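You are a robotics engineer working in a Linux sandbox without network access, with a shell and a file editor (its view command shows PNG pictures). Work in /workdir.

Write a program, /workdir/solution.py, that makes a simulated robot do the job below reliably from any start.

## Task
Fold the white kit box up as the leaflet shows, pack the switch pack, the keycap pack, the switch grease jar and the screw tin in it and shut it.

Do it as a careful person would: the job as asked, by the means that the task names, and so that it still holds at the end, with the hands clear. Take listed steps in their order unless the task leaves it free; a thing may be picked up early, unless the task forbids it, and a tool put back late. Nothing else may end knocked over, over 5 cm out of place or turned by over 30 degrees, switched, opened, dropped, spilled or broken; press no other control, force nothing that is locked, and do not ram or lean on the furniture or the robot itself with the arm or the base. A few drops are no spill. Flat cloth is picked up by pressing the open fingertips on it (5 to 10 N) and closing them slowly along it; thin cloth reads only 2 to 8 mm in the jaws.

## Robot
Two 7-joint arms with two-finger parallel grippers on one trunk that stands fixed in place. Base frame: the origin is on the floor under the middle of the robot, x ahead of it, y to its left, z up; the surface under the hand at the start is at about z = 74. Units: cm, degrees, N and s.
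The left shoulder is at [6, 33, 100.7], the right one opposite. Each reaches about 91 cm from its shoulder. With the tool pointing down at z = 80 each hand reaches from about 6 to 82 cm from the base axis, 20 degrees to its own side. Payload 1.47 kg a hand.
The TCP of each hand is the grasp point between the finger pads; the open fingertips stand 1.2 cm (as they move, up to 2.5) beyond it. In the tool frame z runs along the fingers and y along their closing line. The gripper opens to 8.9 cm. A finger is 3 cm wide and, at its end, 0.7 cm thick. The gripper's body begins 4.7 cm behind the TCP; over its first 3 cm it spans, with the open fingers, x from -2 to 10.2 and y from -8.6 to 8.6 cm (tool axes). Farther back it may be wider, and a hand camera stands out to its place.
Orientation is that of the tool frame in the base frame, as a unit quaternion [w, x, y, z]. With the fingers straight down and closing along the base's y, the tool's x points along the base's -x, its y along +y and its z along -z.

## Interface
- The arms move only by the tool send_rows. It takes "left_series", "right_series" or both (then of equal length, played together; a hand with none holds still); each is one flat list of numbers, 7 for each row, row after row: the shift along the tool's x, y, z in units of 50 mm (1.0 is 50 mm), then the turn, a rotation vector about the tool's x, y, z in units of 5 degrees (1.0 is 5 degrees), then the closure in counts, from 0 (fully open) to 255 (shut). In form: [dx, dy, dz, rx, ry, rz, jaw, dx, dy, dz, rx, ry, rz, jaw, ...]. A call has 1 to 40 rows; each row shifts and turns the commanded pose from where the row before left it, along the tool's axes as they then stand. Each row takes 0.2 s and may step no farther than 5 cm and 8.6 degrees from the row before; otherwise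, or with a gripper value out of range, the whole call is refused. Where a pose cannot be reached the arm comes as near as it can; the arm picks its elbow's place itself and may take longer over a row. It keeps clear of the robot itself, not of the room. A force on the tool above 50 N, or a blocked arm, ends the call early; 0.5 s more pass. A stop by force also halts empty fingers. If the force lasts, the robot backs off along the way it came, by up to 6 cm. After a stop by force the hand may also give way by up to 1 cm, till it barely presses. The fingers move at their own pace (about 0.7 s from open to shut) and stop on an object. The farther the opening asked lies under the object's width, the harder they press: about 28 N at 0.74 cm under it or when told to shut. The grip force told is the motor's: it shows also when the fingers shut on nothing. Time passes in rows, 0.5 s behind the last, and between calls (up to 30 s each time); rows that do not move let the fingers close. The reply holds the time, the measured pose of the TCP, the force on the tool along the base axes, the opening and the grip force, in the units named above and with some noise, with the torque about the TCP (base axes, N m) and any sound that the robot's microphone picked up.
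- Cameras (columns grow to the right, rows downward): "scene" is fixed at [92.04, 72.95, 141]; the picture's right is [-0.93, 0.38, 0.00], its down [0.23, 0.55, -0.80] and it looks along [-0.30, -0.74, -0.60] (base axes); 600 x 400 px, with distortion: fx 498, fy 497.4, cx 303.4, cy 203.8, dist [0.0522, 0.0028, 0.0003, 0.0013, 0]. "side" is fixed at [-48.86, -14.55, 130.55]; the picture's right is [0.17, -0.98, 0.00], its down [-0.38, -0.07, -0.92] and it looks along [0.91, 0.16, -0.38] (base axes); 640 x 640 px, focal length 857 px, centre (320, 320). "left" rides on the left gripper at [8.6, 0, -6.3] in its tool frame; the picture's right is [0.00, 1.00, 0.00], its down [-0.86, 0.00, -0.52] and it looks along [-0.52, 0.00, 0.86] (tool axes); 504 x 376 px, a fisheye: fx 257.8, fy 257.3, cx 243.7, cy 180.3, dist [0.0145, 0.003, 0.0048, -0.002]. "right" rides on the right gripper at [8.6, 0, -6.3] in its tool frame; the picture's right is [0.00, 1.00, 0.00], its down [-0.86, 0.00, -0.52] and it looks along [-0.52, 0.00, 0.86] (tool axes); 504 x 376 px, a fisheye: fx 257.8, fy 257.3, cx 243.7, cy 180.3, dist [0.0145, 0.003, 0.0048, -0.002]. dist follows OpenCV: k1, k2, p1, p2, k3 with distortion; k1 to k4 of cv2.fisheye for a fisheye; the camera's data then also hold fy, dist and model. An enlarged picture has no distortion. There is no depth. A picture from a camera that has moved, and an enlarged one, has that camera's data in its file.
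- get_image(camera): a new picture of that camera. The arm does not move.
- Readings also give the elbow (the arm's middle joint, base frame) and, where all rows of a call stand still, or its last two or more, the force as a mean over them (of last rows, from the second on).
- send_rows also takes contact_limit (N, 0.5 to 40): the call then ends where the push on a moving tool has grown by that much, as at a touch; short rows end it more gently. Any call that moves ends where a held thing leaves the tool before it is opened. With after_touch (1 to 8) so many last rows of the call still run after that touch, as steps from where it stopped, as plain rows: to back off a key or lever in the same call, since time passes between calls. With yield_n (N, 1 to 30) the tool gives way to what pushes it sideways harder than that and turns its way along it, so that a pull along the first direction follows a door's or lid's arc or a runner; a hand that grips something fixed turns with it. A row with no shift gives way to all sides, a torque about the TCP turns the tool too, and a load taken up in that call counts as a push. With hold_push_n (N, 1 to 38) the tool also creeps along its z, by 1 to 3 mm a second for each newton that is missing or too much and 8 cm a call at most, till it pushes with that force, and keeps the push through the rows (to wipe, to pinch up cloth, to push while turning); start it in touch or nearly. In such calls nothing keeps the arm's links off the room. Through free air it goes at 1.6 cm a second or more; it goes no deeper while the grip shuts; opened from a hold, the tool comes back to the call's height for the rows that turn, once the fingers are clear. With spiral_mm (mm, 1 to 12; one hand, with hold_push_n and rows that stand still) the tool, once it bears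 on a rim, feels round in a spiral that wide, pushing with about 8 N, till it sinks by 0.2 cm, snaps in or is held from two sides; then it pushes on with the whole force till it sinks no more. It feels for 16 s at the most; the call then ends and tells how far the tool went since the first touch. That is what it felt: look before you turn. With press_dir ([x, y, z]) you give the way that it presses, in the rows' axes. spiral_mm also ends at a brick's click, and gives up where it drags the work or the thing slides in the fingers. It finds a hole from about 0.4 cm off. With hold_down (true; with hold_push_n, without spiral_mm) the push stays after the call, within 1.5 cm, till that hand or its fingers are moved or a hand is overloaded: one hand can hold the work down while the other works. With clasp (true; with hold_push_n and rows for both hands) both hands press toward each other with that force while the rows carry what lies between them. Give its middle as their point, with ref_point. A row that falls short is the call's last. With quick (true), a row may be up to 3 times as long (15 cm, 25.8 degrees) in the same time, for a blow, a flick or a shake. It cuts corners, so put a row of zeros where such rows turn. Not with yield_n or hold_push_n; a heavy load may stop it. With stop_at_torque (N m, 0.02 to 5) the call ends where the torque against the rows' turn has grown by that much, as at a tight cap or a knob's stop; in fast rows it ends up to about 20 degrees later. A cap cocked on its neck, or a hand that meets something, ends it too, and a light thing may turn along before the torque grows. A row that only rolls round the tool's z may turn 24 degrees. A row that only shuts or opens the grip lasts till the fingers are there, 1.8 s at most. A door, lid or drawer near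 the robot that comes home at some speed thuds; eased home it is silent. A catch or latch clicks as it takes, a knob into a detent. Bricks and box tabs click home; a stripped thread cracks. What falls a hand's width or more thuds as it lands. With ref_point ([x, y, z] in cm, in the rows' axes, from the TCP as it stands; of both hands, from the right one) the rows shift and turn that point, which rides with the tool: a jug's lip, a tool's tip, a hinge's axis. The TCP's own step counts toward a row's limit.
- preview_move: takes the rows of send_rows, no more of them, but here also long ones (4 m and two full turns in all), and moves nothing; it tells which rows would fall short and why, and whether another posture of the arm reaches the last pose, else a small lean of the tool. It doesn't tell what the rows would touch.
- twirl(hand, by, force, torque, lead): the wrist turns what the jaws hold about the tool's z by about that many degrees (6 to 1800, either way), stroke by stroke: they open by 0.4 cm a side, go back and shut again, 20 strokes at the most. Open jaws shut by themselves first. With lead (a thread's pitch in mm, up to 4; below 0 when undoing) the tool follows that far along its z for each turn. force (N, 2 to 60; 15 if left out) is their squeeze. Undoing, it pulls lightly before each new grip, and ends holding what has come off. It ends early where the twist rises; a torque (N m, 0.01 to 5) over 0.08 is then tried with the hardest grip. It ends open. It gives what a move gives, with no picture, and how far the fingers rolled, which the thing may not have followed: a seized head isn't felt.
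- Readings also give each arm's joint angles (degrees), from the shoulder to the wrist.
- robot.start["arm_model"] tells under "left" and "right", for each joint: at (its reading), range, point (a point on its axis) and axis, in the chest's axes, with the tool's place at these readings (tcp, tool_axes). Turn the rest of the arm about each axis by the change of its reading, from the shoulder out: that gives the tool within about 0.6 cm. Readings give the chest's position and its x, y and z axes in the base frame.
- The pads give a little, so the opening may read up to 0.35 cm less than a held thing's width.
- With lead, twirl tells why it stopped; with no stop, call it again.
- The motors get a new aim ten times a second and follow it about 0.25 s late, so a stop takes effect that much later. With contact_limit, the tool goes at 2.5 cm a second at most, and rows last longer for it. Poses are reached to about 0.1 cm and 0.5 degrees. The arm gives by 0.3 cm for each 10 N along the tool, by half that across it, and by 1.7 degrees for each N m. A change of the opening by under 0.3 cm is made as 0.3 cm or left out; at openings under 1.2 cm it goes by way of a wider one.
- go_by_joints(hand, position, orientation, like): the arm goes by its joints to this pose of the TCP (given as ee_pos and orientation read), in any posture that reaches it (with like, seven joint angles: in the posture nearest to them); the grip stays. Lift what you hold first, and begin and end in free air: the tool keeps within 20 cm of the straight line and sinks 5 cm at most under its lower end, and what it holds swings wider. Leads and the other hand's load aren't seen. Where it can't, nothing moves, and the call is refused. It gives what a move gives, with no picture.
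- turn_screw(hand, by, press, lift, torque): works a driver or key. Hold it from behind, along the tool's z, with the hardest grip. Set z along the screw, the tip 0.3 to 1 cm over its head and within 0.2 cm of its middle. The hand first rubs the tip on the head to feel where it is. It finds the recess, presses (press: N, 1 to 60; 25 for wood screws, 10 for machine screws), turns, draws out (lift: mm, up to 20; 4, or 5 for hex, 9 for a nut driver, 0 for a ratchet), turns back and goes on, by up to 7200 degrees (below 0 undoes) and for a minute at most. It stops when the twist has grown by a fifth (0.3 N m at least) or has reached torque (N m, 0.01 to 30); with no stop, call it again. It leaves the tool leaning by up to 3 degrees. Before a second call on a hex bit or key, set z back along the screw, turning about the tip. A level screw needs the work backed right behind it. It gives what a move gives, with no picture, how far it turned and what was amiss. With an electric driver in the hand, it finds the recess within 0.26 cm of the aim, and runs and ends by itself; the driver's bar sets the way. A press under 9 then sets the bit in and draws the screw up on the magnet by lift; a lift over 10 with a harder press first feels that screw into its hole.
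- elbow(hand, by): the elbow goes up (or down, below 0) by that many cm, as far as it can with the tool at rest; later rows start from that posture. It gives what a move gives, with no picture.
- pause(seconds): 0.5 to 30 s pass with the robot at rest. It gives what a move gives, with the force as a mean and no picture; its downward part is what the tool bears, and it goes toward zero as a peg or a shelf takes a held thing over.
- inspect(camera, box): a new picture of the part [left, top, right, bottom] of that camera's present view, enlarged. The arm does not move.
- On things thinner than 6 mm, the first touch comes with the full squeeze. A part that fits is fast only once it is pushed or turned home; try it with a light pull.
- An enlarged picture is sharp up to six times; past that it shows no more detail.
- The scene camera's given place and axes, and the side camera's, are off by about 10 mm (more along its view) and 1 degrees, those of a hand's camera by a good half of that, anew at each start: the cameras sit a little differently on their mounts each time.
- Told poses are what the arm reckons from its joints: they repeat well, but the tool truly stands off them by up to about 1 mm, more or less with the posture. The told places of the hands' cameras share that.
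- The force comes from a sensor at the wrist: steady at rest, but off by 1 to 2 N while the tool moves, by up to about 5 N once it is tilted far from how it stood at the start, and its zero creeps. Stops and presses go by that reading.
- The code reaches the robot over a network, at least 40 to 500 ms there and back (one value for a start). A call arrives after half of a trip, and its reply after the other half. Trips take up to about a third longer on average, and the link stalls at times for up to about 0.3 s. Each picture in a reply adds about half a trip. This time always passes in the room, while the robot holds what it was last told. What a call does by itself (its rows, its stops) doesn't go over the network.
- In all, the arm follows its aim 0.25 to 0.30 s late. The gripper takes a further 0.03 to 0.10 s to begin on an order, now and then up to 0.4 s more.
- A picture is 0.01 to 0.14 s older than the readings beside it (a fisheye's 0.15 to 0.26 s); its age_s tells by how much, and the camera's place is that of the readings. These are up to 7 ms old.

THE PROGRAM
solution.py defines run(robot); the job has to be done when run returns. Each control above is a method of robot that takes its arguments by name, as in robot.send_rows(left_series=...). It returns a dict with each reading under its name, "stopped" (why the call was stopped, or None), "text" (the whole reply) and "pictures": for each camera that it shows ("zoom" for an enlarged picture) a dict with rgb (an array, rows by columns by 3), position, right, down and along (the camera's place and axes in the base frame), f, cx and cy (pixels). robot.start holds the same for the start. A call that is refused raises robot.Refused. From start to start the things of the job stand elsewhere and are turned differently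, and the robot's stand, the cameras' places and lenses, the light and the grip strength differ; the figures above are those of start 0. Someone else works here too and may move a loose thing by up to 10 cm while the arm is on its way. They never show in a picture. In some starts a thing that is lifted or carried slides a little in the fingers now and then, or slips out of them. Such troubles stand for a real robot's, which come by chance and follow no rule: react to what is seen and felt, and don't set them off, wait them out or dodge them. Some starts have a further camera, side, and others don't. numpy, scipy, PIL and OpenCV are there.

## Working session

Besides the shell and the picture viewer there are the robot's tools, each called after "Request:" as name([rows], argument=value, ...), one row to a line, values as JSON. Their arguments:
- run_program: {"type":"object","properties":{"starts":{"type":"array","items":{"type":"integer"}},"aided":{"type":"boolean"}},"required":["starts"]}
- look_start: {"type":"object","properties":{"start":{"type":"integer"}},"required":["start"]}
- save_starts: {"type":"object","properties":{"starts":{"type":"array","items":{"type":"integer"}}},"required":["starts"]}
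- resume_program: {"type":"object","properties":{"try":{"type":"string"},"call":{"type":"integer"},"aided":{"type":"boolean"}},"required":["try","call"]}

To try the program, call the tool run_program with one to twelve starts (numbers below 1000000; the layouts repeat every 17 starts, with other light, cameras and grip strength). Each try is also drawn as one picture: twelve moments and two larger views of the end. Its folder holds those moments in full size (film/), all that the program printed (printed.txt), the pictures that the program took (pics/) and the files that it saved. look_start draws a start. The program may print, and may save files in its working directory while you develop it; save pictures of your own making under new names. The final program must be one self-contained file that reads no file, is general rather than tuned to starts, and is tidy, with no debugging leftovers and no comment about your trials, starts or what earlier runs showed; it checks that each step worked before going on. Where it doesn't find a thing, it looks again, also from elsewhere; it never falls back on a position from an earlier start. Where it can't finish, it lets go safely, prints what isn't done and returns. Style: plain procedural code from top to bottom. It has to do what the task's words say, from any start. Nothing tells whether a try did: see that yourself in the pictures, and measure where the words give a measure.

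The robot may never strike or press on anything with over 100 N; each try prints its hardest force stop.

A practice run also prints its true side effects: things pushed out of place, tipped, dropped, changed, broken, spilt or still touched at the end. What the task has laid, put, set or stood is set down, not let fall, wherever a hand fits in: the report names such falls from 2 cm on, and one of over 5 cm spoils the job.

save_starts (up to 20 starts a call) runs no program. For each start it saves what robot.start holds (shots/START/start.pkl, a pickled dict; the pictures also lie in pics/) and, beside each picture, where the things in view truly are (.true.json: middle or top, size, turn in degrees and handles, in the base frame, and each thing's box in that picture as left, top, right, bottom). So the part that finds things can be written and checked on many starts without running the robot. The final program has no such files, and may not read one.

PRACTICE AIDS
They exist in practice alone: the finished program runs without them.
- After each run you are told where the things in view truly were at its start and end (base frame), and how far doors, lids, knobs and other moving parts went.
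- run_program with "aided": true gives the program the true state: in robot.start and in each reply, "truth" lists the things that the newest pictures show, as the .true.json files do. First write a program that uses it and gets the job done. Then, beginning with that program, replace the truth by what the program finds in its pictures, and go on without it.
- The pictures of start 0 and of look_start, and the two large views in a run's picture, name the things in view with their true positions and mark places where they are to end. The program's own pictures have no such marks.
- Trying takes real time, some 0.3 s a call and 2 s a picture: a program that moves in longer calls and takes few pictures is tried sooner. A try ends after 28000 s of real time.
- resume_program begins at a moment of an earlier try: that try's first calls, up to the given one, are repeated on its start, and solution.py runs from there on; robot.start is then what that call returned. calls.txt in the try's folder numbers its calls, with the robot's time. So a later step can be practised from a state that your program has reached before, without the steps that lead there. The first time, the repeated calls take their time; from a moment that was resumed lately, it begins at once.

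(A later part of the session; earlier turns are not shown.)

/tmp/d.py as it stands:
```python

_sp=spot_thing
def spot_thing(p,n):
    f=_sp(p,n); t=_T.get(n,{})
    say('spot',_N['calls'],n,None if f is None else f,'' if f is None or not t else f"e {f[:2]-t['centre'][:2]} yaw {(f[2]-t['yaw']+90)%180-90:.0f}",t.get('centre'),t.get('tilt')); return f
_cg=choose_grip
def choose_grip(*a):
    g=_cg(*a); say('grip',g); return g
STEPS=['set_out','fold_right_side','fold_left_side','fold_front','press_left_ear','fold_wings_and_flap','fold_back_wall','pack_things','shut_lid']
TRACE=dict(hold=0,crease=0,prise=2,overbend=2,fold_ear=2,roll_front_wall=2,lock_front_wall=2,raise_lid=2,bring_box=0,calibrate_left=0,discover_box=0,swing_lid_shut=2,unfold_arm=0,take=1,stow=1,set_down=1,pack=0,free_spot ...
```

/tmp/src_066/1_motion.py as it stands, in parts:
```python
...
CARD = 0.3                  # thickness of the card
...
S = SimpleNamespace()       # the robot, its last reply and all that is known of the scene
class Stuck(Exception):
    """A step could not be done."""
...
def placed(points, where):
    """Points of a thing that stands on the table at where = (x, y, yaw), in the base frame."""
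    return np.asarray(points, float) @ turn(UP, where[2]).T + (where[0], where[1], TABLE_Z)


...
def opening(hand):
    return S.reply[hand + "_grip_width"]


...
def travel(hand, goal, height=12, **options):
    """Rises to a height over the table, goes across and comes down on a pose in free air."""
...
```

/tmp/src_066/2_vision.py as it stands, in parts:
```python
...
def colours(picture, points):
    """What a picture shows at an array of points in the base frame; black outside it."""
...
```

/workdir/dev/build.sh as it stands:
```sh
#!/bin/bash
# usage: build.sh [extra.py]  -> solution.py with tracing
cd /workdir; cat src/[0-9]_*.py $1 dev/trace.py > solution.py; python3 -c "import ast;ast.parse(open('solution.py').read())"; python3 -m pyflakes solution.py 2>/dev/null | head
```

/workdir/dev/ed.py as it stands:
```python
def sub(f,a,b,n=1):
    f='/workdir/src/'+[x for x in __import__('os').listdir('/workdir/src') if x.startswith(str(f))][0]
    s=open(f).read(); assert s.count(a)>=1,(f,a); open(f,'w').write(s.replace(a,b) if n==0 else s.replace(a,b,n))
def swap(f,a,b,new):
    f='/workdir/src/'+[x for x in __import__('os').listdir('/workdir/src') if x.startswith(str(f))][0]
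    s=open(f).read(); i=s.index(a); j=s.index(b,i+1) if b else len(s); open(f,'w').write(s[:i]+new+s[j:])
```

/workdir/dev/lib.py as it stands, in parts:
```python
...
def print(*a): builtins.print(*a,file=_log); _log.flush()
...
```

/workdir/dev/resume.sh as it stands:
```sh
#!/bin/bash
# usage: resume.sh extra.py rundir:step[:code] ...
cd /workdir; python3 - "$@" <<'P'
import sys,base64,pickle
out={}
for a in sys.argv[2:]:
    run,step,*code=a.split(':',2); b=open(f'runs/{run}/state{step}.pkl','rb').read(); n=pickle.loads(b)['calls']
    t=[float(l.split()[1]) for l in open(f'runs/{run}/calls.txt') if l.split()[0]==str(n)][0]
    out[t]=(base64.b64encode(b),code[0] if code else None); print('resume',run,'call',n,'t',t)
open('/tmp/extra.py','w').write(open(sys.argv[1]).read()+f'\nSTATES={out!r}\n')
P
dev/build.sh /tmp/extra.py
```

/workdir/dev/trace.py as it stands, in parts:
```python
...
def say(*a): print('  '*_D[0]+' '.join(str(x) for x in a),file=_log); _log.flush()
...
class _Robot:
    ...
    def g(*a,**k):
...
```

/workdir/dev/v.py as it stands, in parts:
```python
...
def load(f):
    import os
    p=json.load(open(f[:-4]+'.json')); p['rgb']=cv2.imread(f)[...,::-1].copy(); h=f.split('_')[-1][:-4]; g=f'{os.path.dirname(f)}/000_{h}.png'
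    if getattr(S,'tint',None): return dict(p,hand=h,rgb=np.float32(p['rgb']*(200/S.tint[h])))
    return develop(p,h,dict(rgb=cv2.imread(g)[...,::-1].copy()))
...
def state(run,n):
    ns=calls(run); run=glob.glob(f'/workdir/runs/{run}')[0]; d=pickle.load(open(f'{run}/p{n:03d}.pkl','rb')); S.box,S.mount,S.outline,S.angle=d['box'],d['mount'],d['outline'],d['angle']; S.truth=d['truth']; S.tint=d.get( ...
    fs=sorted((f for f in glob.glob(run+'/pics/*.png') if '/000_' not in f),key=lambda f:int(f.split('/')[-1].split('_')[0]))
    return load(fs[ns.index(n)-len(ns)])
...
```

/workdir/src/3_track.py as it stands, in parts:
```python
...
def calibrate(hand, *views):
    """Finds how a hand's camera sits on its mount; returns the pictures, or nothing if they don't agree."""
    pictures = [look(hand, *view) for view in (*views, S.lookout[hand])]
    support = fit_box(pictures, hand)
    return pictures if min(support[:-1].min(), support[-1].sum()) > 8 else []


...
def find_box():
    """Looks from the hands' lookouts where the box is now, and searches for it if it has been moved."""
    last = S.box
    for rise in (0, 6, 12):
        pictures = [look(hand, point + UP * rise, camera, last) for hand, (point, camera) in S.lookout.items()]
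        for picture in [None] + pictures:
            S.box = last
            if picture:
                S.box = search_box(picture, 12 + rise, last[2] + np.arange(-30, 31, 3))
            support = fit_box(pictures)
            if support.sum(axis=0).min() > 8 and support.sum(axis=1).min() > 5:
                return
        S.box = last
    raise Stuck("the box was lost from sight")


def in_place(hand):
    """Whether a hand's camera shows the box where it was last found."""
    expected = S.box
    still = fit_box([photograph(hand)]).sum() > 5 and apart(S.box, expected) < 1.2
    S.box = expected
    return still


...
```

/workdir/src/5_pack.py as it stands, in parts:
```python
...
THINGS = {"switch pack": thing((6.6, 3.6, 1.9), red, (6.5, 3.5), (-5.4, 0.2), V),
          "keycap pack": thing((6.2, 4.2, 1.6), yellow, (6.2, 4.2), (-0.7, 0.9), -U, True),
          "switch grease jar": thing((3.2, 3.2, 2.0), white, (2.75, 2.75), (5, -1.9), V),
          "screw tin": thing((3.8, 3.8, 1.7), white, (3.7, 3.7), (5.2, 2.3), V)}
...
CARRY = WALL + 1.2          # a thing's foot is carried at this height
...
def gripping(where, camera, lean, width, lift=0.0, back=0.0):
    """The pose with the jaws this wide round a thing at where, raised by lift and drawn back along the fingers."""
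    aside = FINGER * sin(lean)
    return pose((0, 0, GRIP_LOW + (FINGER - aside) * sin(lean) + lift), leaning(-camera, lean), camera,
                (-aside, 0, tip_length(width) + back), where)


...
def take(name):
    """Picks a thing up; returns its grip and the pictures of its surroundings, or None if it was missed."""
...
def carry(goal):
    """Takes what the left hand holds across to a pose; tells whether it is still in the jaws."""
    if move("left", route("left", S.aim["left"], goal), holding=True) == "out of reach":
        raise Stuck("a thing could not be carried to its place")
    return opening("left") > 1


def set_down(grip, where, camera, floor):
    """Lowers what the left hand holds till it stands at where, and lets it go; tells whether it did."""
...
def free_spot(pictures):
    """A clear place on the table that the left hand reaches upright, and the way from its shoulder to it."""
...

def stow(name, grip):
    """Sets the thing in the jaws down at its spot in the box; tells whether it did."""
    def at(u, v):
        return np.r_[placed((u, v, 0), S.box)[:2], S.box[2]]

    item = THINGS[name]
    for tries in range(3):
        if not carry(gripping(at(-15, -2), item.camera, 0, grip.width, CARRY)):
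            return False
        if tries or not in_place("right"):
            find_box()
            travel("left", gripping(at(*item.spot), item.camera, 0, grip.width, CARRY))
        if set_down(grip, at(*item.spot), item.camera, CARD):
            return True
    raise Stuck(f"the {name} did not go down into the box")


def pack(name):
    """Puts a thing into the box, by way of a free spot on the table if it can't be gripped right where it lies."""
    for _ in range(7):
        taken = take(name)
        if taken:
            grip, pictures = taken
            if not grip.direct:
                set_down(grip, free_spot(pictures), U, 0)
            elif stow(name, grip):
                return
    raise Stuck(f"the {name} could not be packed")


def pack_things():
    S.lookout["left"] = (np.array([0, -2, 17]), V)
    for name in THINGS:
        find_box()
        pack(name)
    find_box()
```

View /workdir/dev/m.png

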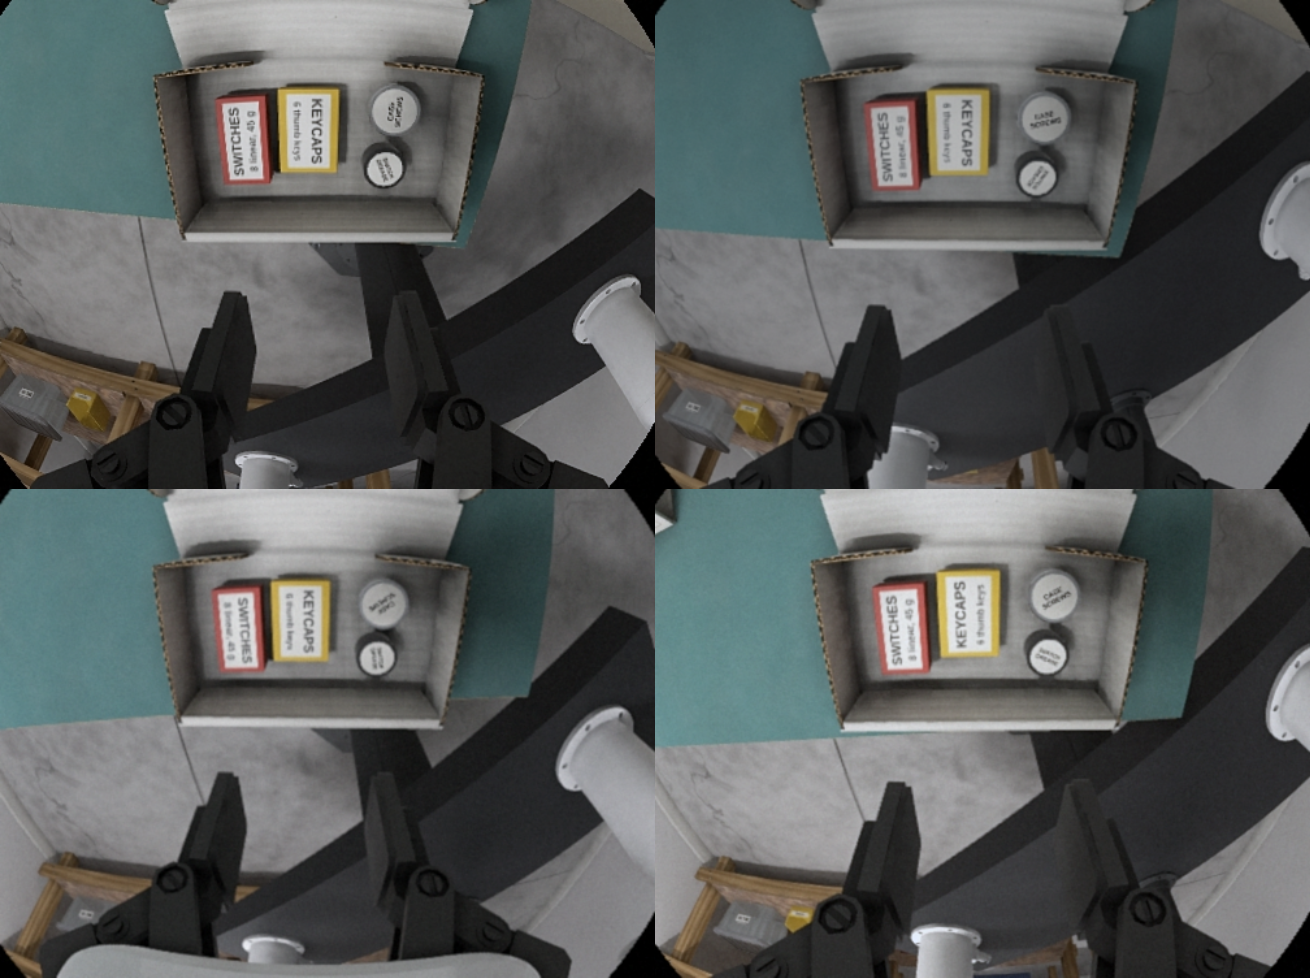

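```bash
cd /workdir; cat > /tmp/x.py <<'E'
exec(open('dev/v.py').read())
import re
for run in ('066_start1','066_start4','066_start8','064_start6'):
    L=open(f'runs/{run}/log.txt').read().split('=== STEP 7')[1]
    ns=[int(m[1]) for m in re.finditer(r'fit (\d+) \[\[\d+, \d+\], \[',L)]
    views=[]
    for n in ns:
        p=state(run,n); S.box=np.array(eval(re.search(rf'fit {n} \[\[.*?\]\] \[(.*?)\]',L)[1].strip().replace('  ',' ').replace('  ',' ').replace(' ',',')))
        u,v=np.meshgrid(np.arange(-9,9,.1),np.arange(-4.8,5,.1))
        views.append(cv2.blur(colours(p,placed(np.dstack([u,v,2+0*u]),S.box)),(3,3)))
    print(run,[[round((abs(a-b).max(axis=2)>t).sum()/100,1) for t in (20,30,45)] for a,b in zip(views,views[1:])])
E
python3 /tmp/x.py
```

```text
066_start1 [[np.float64(61.0), np.float64(37.0), np.float64(21.4)], [np.float64(55.8), np.float64(36.5), np.float64(21.4)], [np.float64(27.2), np.float64(14.7), np.float64(7.3)], [np.float64(28.7), np.float64(14.3), np.float64(4.9)], [np.float64(0.2), np.float64(0.0), np.float64(0.0)]]
066_start4 [[np.float64(35.3), np.float64(26.4), np.float64(16.4)], [np.float64(54.7), np.float64(32.1), np.float64(21.4)], [np.float64(29.5), np.float64(12.5), np.float64(7.0)], [np.float64(87.3), np.float64(30.8), np.float64(12.3)], [np.float64(49.9), np.float64(0.0), np.float64(0.0)]]
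066_start8 [[np.float64(44.0), np.float64(31.0), np.float64(19.5)], [np.float64(43.0), np.float64(32.1), np.float64(22.1)], [np.float64(122.0), np.float64(70.4), np.float64(17.6)], [np.float64(19.2), np.float64(9.1), np.float64(1.5)], [np.float64(0.0), np.float64(0.0), np.float64(0.0)]]
064_start6 [[np.float64(99.0), np.float64(48.8), np.float64(25.2)], [np.float64(39.2), np.float64(27.0), np.float64(18.4)], [np.float64(22.2), np.float64(11.9), np.float64(6.9)], [np.float64(41.1), np.float64(17.9), np.float64(4.3)], [np.float64(0.4), np.float64(0.0), np.float64(0.0)]]
```

```bash
cd /workdir; python3 - <<'E'
s=open('/tmp/x.py').read()
s=s.replace("views.append(cv2.blur(colours(p,placed(np.dstack([u,v,2+0*u]),S.box)),(3,3)))","g=np.log(10+colours(p,placed(np.dstack([u,v,2+0*u]),S.box)).min(axis=2)); views.append(cv2.GaussianBlur(g,(0,0),1.5)-cv2.GaussianBlur(g,(0,0),8))")
s=s.replace("round((abs(a-b).max(axis=2)>t).sum()/100,1) for t in (20,30,45)","float((abs(a-b)>t).sum()/100) for t in (.1,.15,.2)")
open('/tmp/x.py','w').write(s)
E
python3 /tmp/x.py
```

```text
066_start1 [[37.81, 29.57, 21.33], [42.77, 30.37, 22.25], [20.49, 12.34, 9.14], [20.98, 11.91, 7.5], [0.08, 0.0, 0.0]]
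066_start4 [[35.67, 26.01, 18.33], [34.47, 23.32, 17.72], [16.23, 10.26, 8.74], [25.77, 12.9, 6.5], [0.0, 0.0, 0.0]]
066_start8 [[35.84, 24.56, 18.12], [39.75, 27.65, 20.47], [18.07, 13.01, 10.29], [16.72, 10.11, 5.47], [0.0, 0.0, 0.0]]
064_start6 [[36.56, 25.57, 18.03], [33.37, 22.34, 17.75], [19.38, 12.27, 9.5], [25.07, 13.05, 6.18], [0.0, 0.0, 0.0]]
```

```bash
cd /workdir; python3 - <<'E'
import glob,pickle,numpy as np,re
for run in sorted(glob.glob('runs/06[67]_*')+glob.glob('runs/060_*')+glob.glob('runs/059_*')):
    first={};ev=[];done=set()
    L=open(run+'/log.txt').read()
    took={}
    for m in re.finditer(r'\} take (.*?) -> +call (\d+)',L): took.setdefault(m[1],int(m[2]))
    for f in sorted(glob.glob(run+'/p[0-9]*.pkl')):
        n=int(f[-7:-4]); d=pickle.load(open(f,'rb'))
        for k in ('switch pack','keycap pack','switch grease jar','screw tin'):
            t=d['truth'].get(k)
            if not t or n>=took.get(k,9999) or k in done: continue
            c=np.array(t['centre'][:2]); first.setdefault(k,c)
            if np.linalg.norm(c-first[k])>.5: ev.append((k,n,took.get(k),np.round(c-first[k],1).tolist())); done.add(k)
    print(run[5:],ev)
E
```

```text
059_start1 [('switch pack', 59, None, [-8.6, 5.0]), ('keycap pack', 95, None, [3.5, -8.4])]
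059_start13 [('switch pack', 64, None, [3.1, -7.1]), ('keycap pack', 89, None, [-6.7, -5.9])]
059_start15 []
059_start4 [('switch pack', 64, None, [-4.9, -3.6]), ('keycap pack', 87, None, [-5.8, -22.3]), ('screw tin', 156, None, [-11.4, -14.9])]
060_start1 []
060_start13 []
060_start4 []
060_start6 []
066_start1 []
066_start13 [('switch pack', 139, None, [3.2, -4.5])]
066_start4 []
066_start8 []
067_start17 []
067_start21 []
067_start23 []
067_start24 []
067_start26 []
067_start27 []
067_start28 []
067_start29 []
067_start30 []
067_start32 []
067_start33 []
067_start49 []
```

```bash
cd /workdir; cat > /tmp/x.py <<'E'
exec(open('dev/ed.py').read())
sub(3,"return pictures if min(support[:-1].min(), support[-1].sum()) > 8 else []","return pictures if support[:-1].min() > 4 and support.sum(axis=1).min() > 12 else []")
sub(3,'''and searches for it if it has been moved."""''','''searching if it has been moved; returns the last picture."""''')
sub(3,'''            if support.sum(axis=0).min() > 8 and support.sum(axis=1).min() > 5:
                return
''','''            if support[-1].min() > 12 or support.sum(axis=0).min() > 8 and support.sum(axis=1).min() > 5:
                return pictures[-1]
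''')
swap(5,'def stow(',None,'''def stow(name, grip):
    """Sets the thing in the jaws down at its spot in the box, unless it slips out on the way."""
    def at(u, v):
        return np.r_[placed((u, v, 0), S.box)[:2], S.box[2]]

    item = THINGS[name]
    for tries in range(3):
        if not carry(gripping(at(-15, -2), item.camera, 0, grip.width, CARRY)):
            return
        if tries or not in_place("right"):
            find_box()
            travel("left", gripping(at(*item.spot), item.camera, 0, grip.width, CARRY), holding=True)
        if set_down(grip, at(*item.spot), item.camera, CARD) or opening("left") < 1:
            return
    raise Stuck(f"the {name} did not go down into the box")


def contents():
    """Finds the box and returns the pattern of light and dark inside it, in cells of a square millimetre."""
    picture = find_box()
    u, v = np.meshgrid(np.arange(-9, 9, 0.1), np.arange(-4.8, 5, 0.1))
    shade = np.log(10 + colours(picture, placed(np.dstack([u, v, np.full(u.shape, 2)]), S.box)).min(axis=2))
    return cv2.GaussianBlur(shade, (0, 0), 1.5) - cv2.GaussianBlur(shade, (0, 0), 8)


def pack(name, before):
    """Puts a thing into the box, by way of a free spot on the table if it can't be gripped right where it lies.

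    Returns the box's contents once they differ from those before.
    """
    for _ in range(7):
        taken = take(name)
        if taken:
            grip, pictures = taken
            if not grip.direct:
                set_down(grip, free_spot(pictures), U, 0)
                continue
            stow(name, grip)
            after = contents()
            if np.sum(abs(after - before) > 0.15) > 300:
                return after
    raise Stuck(f"the {name} could not be packed")


def pack_things():
    S.lookout["left"] = (np.array([0, -2, 17]), V)
    inside = contents()
    for name in THINGS:
        inside = pack(name, inside)
''')
E
python3 /tmp/x.py; grep -n "def travel" -A24 src/1_motion.py | head -5
cat > dev/mkstate.py <<'E'
# mkstate.py run step call : state{call}.pkl from state{step}.pkl and p{call}.pkl
import sys,pickle
run,step,n=sys.argv[1],int(sys.argv[2]),int(sys.argv[3])
d=pickle.load(open(f'runs/{run}/state{step}.pkl','rb')); p=pickle.load(open(f'runs/{run}/p{n:03d}.pkl','rb'))
d.update(box=p['box'],mount=p['mount'],outline=p['outline'],angle=p['angle'],truth=p['truth'],calls=n)
pickle.dump(d,open(f'runs/{run}/state{n}.pkl','wb'))
E
python3 dev/mkstate.py 066_start13 2 141; ls runs/066_start13/*.pkl | tr '\n' ' ' | sed 's/runs.066_start13.//g'
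dev/resume.sh /tmp/d.py '066_start13:141:S.aim={h:measured(h) for h in S.aim}; S.width={h:0 for h in S.aim}; S.lookout["left"]=(np.array([-14,-4,17]),(-1,-1,0)); while_held(on_base(1),*side_and_ears("left")[1:])|fold_front'
```

```text
252:def travel(hand, goal, height=12, **options):
253-    """Rises to a height over the table, goes across and comes down on a pose in free air."""
254-    for again in (False, True):
255-        start, above = [(np.r_[position[:2], max(position[2], TABLE_Z + height)], axes)
256-                        for position, axes in (S.aim[hand], goal[:2])]
p003.pkl p009.pkl p013.pkl p016.pkl p020.pkl p024.pkl p035.pkl p048.pkl p056.pkl p063.pkl p071.pkl p083.pkl p088.pkl p092.pkl p097.pkl p102.pkl p104.pkl p106.pkl p112.pkl p126.pkl p139.pkl p141.pkl p147.pkl p160.pkl p162.pkl p168.pkl p178.pkl p185.pkl p187.pkl p194.pkl p204.pkl state1.pkl state141.pkl state2.pkl resume 066_start13 call 141 t 285.1
```

Request:
resume_program(try="066_start13", call=141, aided=true)

```text
start 13: the program ran to its end; ended at 485 s after 117 calls; force stops 1, the hardest at 50 N; side effects: none; picture: runs/068_start13/film.png
truly, at the start (base frame, cm): white kit box middle [43.1, -17.9, 74.1], turned -80.0 degrees; switch pack middle [36.7, 7.1, 74.9], turned 129.0 degrees; white kit box inside top [43.3, -17.9, 74.3], turned -80.0 degrees; keycap pack middle [46.4, 5.8, 74.8], turned -97.0 degrees; switch grease jar middle [53.8, 22.8, 75.0], turned 82.0 degrees; screw tin middle [53.0, 5.3, 74.8], turned 20.0 degrees; white kit box front wall middle [34.6, -19.5, 74.1], turned to -0.0 degrees (shut 90.0, open 0.0); kit box leaflet middle [68.5, 20.9, 87.3], turned -89.0 degrees; white kit box wall top middle [32.0, -19.9, 74.1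], turned to -0.0 degrees (shut 90.0, open 0.0); white kit box right side middle [45.4, -30.3, 74.1], turned to 0.0 degrees (shut 90.0, open 0.0); white kit box back wall middle [51.5, -16.3, 74.1], turned to -0.0 degrees (shut 90.0, open 0.0); white kit box inner wall middle [29.3, -20.4, 74.1], turned to -0.0 degrees (shut 90.0, open 0.0); white kit box right front ear middle [36.8, -31.8, 74.1], turned to -0.0 degrees (shut 90.0, open 0.0); white kit box right back ear middle [53.7, -28.7, 74.1], turned to 0.0 degrees (shut 90.0, open 0.0); white kit box left side middle [40.8, -5.5, 74.1], turned to 0.0 degrees (shut 90.0, open 0.0); white kit box left front ear middle [32.2, -7.1, 74.1], turned to -0.0 degrees (shut 90.0, open 0.0)
truly, at the end (base frame, cm): white kit box middle [39.4, -15.8, 74.1], turned -118.0 degrees; switch pack middle [46.5, 18.4, 74.9], turned 160.0 degrees; white kit box inside top [39.6, -15.9, 74.3], turned -118.0 degrees; keycap pack middle [46.4, 5.8, 74.8], turned -97.0 degrees; switch grease jar middle [53.8, 22.8, 75.0], turned 82.0 degrees; screw tin middle [53.0, 5.3, 74.8], turned 20.0 degrees; white kit box back wall middle [47.0, -19.8, 74.2], turned to 0.1 degrees (shut 90.0, open 0.0); white kit box left back ear middle [49.0, -12.2, 76.6], turned to 68.0 degrees (shut 90.0, open 0.0); white kit box right back ear middle [42.0, -25.9, 76.6], turned to 65.7 degrees (shut 90.0, open 0.0); white kit box inner wall middle [34.6, -13.3, 76.7], turned to 98.0 degrees (shut 90.0, open 0.0); white kit box wall top middle [34.2, -13.1, 79.0], turned to 81.1 degrees (shut 90.0, open 0.0); white kit box front wall middle [33.9, -13.0, 76.6], turned to 89.5 degrees (shut 90.0, open 0.0); white kit box left side middle [44.2, -6.8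, 76.6], turned to 89.2 degrees (shut 90.0, open 0.0); white kit box right side middle [34.7, -24.8, 76.6], turned to 89.4 degrees (shut 90.0, open 0.0); white kit box lid middle [54.1, -23.6, 74.2], turned to -0.1 degrees (shut 90.0, open 0.0); white kit box left front ear middle [37.6, -6.7, 76.6], turned to 89.6 degrees (shut 90.0, open 0.0)
truly, parts that move: white kit box front wall turns from 90 (shut) to 0 (open) degrees: -0 at the start, -0 to 90 on the way, 89.5 at the end; white kit box wall top turns from 90 (shut) to 0 (open) degrees: -0 at the start, -0 to 98 on the way, 81.1 at the end; white kit box right side turns from 90 (shut) to 0 (open) degrees: 0 at the start, 0 to 139.6 on the way, 89.4 at the end; white kit box back wall turns from 90 (shut) to 0 (open) degrees: -0 at the start, -0.2 to 0.8 on the way, 0.1 at the end; white kit box inner wall turns from 90 (shut) to 0 (open) degrees: -0 at the start, -0 to 108.1 on the way, 98 at the end; white kit box right front ear turns from 90 (shut) to 0 (open) degrees: -0 at the start, -10.7 to 131 on the way, 89.6 at the end; white kit box right back ear turns from 90 (shut) to 0 (open) degrees: 0 at the start, -10.6 to 126.3 on the way, 65.7 at the end; white kit box left side turns from 90 (shut) to 0 (open) degrees: 0 at the start, 0 to 138.4 on the way, 89.2 at the end
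At the left front ear: something lies in the fingers' way.
```

```bash
cd /workdir; r=$(ls runs | tail -1); echo $r; cat runs/$r/printed.txt; grep -v "^ *\. " runs/$r/log.txt | cut -c1-150 | grep -v "^ *{" | head -70
```

```text
068_start13
At the left front ear: something lies in the fingers' way.
=== STEP 2 S.aim={h:measured(h) for h in S.aim}; S.width={h:0 for h in S.aim}; S.lookout["left"]=(np.array([-14,-4,17]),(-1,-1,0)); while_held(on_base
  fit 145 [[25, 33], [19, 22]] [  39.58  -15.68 -117.77] err(0.06,-0.06,-0.2)
  bear right tip [ 4.5  -0.08  0.65] F [-3.8   2.07 24.8 ] q [7.7, -0.8, 13.4, 158.9, 45.4, 19.2, 96.5]
  fit 151 [[19, 24]] [  39.54  -15.7  -117.75] err(0.02,-0.04,-0.3)
} hold right 28 ->  call 151 t 298.7 lbe=-1 lfe~-1 ls=82 rbe=66 rfe=68 rs=83
  spot 154 switch pack [ 39.92   2.57 128.66] e [ 0.02 -0.03] yaw -0 [39.9, 2.6, 74.9] 0
  spot 154 keycap pack [46.39  5.81 82.65] e [-0.01  0.01] yaw -0 [46.4, 5.8, 74.8] 0
  spot 154 switch grease jar None  [53.8, 22.8, 75.0] 0
  spot 154 screw tin [ 52.96   5.36 135.  ] e [-0.04  0.06] yaw -65 [53.0, 5.3, 74.8] 0
spot 160 switch pack [ 39.88   2.58 128.66] e [-0.02 -0.02] yaw -0 [39.9, 2.6, 74.9] 0
spot 160 keycap pack [46.36  5.77 82.23] e [-0.04 -0.03] yaw -1 [46.4, 5.8, 74.8] 0
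spot 160 switch grease jar None  [53.8, 22.8, 75.0] 0
spot 160 screw tin None  [53.0, 5.3, 74.8] 0
  spot 163 switch pack [ 39.9    2.63 128.66] e [0.   0.03] yaw -0 [39.9, 2.6, 74.9] 0
  grip namespace(camera=array([-1.,  0.,  0.]), lean=0, width=np.float64(3.6), direct=np.True_)
  spot 167 switch pack [ 39.94   2.59 128.66] e [ 0.04 -0.01] yaw -0 [39.9, 2.6, 74.9] 0
  grip namespace(camera=array([-1.,  0.,  0.]), lean=0, width=np.float64(3.6), direct=np.True_)
} take switch pack ->  call 171 t 331.3 lbe=-1 lfe=-1 ls=82 rbe=66 rfe=68 rs=83
} free_spot  -> [ 46.44  18.34 -19.89] call 171 t 331.3 lbe=-1 lfe=-1 ls=82 rbe=66 rfe=68 rs=83
} set_down 0 -> True call 175 t 340.8 lbe=-1 lfe~-1 ls=82 rbe=66 rfe=68 rs=83
spot 180 switch pack None  [46.5, 18.4, 74.9] 0
spot 180 keycap pack [46.35  5.79 82.87] e [-0.05 -0.01] yaw -0 [46.4, 5.8, 74.8] 0
spot 180 switch grease jar None  [53.8, 22.8, 75.0] 0
spot 180 screw tin None  [53.0, 5.3, 74.8] 0
  fit 188 [[23, 33], [19, 24]] [  39.55  -15.68 -117.81] err(0.13,0.01,-0.2)
  bear right tip [ 4.59 -0.05  0.63] F [-4.56  2.   25.  ] q [8.1, -0.9, 13.1, 159.2, 44.9, 18.8, 97.3]
  fit 193 [[19, 25]] [  39.52  -15.69 -117.73] err(0.11,0.03,-0.3)
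} hold right 28 ->  call 193 t 368.7 lbe=-1 lfe~-1 ls=81 rbe=66 rfe=68 rs=83
  spot 196 switch pack None  [46.5, 18.4, 74.9] 0
  spot 196 keycap pack [46.42  5.84 82.65] e [0.02 0.04] yaw -0 [46.4, 5.8, 74.8] 0
  spot 196 switch grease jar None  [53.8, 22.8, 75.0] 0
  spot 196 screw tin [ 53.01   5.36 135.  ] e [0.01 0.06] yaw -65 [53.0, 5.3, 74.8] 0
  angle 204 80 | lbe~-1 lfe=69 ls=79 rbe=66 rfe=68 rs=83
  angle 204 68 | lbe~-1 lfe=69 ls=79 rbe=66 rfe=68 rs=83
} fold_ear left left front ear 1 -> True call 204 t 389.7 lbe~-1 lfe=69 ls=79 rbe=66 rfe=68 rs=83
  spot 208 switch pack None  [46.5, 18.4, 74.9] 0
  spot 208 keycap pack [46.4   5.75 82.87] e [ 0.   -0.05] yaw -0 [46.4, 5.8, 74.8] 0
  spot 208 switch grease jar None  [53.8, 22.8, 75.0] 0
  spot 208 screw tin [ 52.86   5.02 142.59] e [-0.14 -0.28] yaw -57 [53.0, 5.3, 74.8] 0
  angle 216 80 | lbe=68 lfe=69 ls=79 rbe=66 rfe=68 rs=83
  angle 216 72 | lbe=68 lfe=69 ls=79 rbe=66 rfe=68 rs=83
} fold_ear left left back ear 0 -> True call 216 t 410.9 lbe=68 lfe=69 ls=79 rbe=66 rfe=68 rs=83
=== STEP 3 fold_front call 220 t 417.4
  fit 225 [[24, 33], [19, 22]] [  39.48  -15.74 -117.77] err(0.09,-0.04,-0.2)
} bring_box  ->  call 225 t 422.5 lbe=68 lfe=69 ls=79 rbe=66 rfe~68 rs=83
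  fit 229 [[25, 32], [19, 24]] [  39.47  -15.74 -117.74] err(0.08,-0.04,-0.3)
  bear right tip [0.1  3.86 0.97] F [-0.42 -1.57 31.  ] q [2.8, 23.9, 9.8, 121.3, 17.3, 59.0, 27.9]
  fit 234 [[19, 19]] [  39.44  -15.75 -117.69] err(0.06,-0.01,-0.3)
} hold right 30 ->  call 234 t 435.2 lbe=68 lfe=69 ls=79 rbe=66 rfe=68 rs=83
} roll_front_wall  -> True call 245 t 462.9 fw=89 iw=63 lbe=68 lfe=90 ls=90 rbe=66 rfe=90 rs=90 wt=96
  >> 252 ['heard: click, click']
} lock_front_wall  -> True call 253 t 474.5 bw=1 fw=90 iw=99 lbe=68 lfe=90 ls=89 rbe=66 rfe=90 rs=89 wt=81
END {'calls': 258, 'pics': 20} t 484.7 real 934 fw=90 iw=98 lbe=68 lfe=90 ls=89 rbe=66 rfe~90 rs=89 wt=81
```

```bash
cd /workdir; python3 - <<'E'
s=open('/tmp/d.py').read()
s=s.replace("    say('spot'","    f is not None and say('spot'").replace("; say('spot'","; f is not None and say('spot'").replace("t.get('tilt')); return f","t.get('tilt'))\n    return f")
open('/tmp/d.py','w').write(s)
E
head -6 /tmp/d.py; dev/build.sh /tmp/d.py
cat > dev/sum.sh <<'E'
#!/bin/bash
cd /workdir; for r in runs/$1*; do python3 - $r <<'P'
import re,sys
r=sys.argv[1]; L=open(r+'/log.txt').read(); out=[]
ab=lambda n:''.join(w[0] for w in n.split())
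for l in L.splitlines():
    l=l.strip(); g=lambda k:(re.search(r'\b'+k+r'[=~](-?\d+)',l) or [0,'?'])[1]
    if m:=re.match(r'\} (crease|fold_ear|raise_lid) \w+ (.*?) (\d).*-> (?:np.)?(True|False)',l):
        k={'right wing':'rlw','left wing':'llw','flap':'lf'}.get(m[2],ab(m[2])); out.append(f"{k}{g(k)}"+('' if m[4]=='True' else '!F'))
    elif m:=re.match(r'\} (prise|roll_front_wall|lock_front_wall|is_shut|set_down).*-> (?:np.)?(True|False)',l):
        if m[2]=='False': out.append(m[1][:5]+'!F')
        elif m[1][:4] in('roll','lock'): out.append(f"{m[1][:4]}({g('fw')},{g('wt')},{g('iw')})")
        elif m[1]=='is_shut': out.append(f"shut({g('bw')},{g('l')},{g('lf')})")
    elif l.startswith('} take'): out.append('t')
    elif l.startswith('} pack'): out.append('P')
    elif l.startswith('} hold'): out.append('h')
    elif l.startswith('>>') and 'click' not in l: out.append('['+re.sub(r'\(the readings.*','',l[3:])[:90]+']')
    elif 'Stuck' in l or 'Error' in l: out.append(l[-80:])
print(r[5:],' '.join(out),'|',open(r+'/printed.txt').read().strip()[:300])
P
done
E
chmod +x dev/sum.sh; dev/sum.sh 066
```

```text
_sp=spot_thing
def spot_thing(p,n):
    f=_sp(p,n); t=_T.get(n,{})
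    f is not None and say('spot',_N['calls'],n,None if f is None else f,'' if f is None or not t else f"e {f[:2]-t['centre'][:2]} yaw {(f[2]-t['yaw']+90)%180-90:.0f}",t.get('centre'),t.get('tilt'))
    return f
066_start1 h rs81 rfe66 rbe67 h ls81 lfe68 lbe67 h roll(89,97,60) lock(90,81,100) h lbe89 h rlw85 h llw89 h lf77 h rbe90 bw33 t t P t P t t P t t P h shut(87,91,88) | 
066_start13 h rs82 rfe68 rbe66 h ls82 [132 ['stopped in row 4 (left hand): the force on the tool passed its limit at 50 N ] h [153 ['stopped in row 8 (right hand): the force on the tool passed its limit at 50 N ] h lfe-16!F h lfe-16!F raise Stuck(f"the {name} did not stay as it was folded") <run_path>.Stuck: the left front ear did not stay as it was folded | At the left front ear: the left hand ran into something.
At the left front ear: the left hand ran into something.
066_start4 h prise!F rs14!F h rs82 rfe67 rbe67 h ls82 lfe68 lbe67 h [196 ['left hand out of reach, approached as far as the arm can: row 1 (row 1: joint 7 at i] roll(89,95,65) lock(90,81,100) h lbe89 h rlw86 h llw90 h lf74 h rbe90 bw34 t P t P t P t P h shut(87,92,88) | 
066_start8 h rs82 rfe68 rbe67 h ls82 lfe67 lbe68 h [163 ['stopped in row 3 (left hand): the held thing left the tool; the commanded pose is no] [165 ['stopped in row 5 (left hand): the held thing left the tool; the commanded pose is no] roll(89,95,65) lock(90,83,98) h lbe90 h rlw84 h llw90 h lf75 h rbe90 bw33 t t P t t P t P t t P h shut(87,92,87) | 
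```

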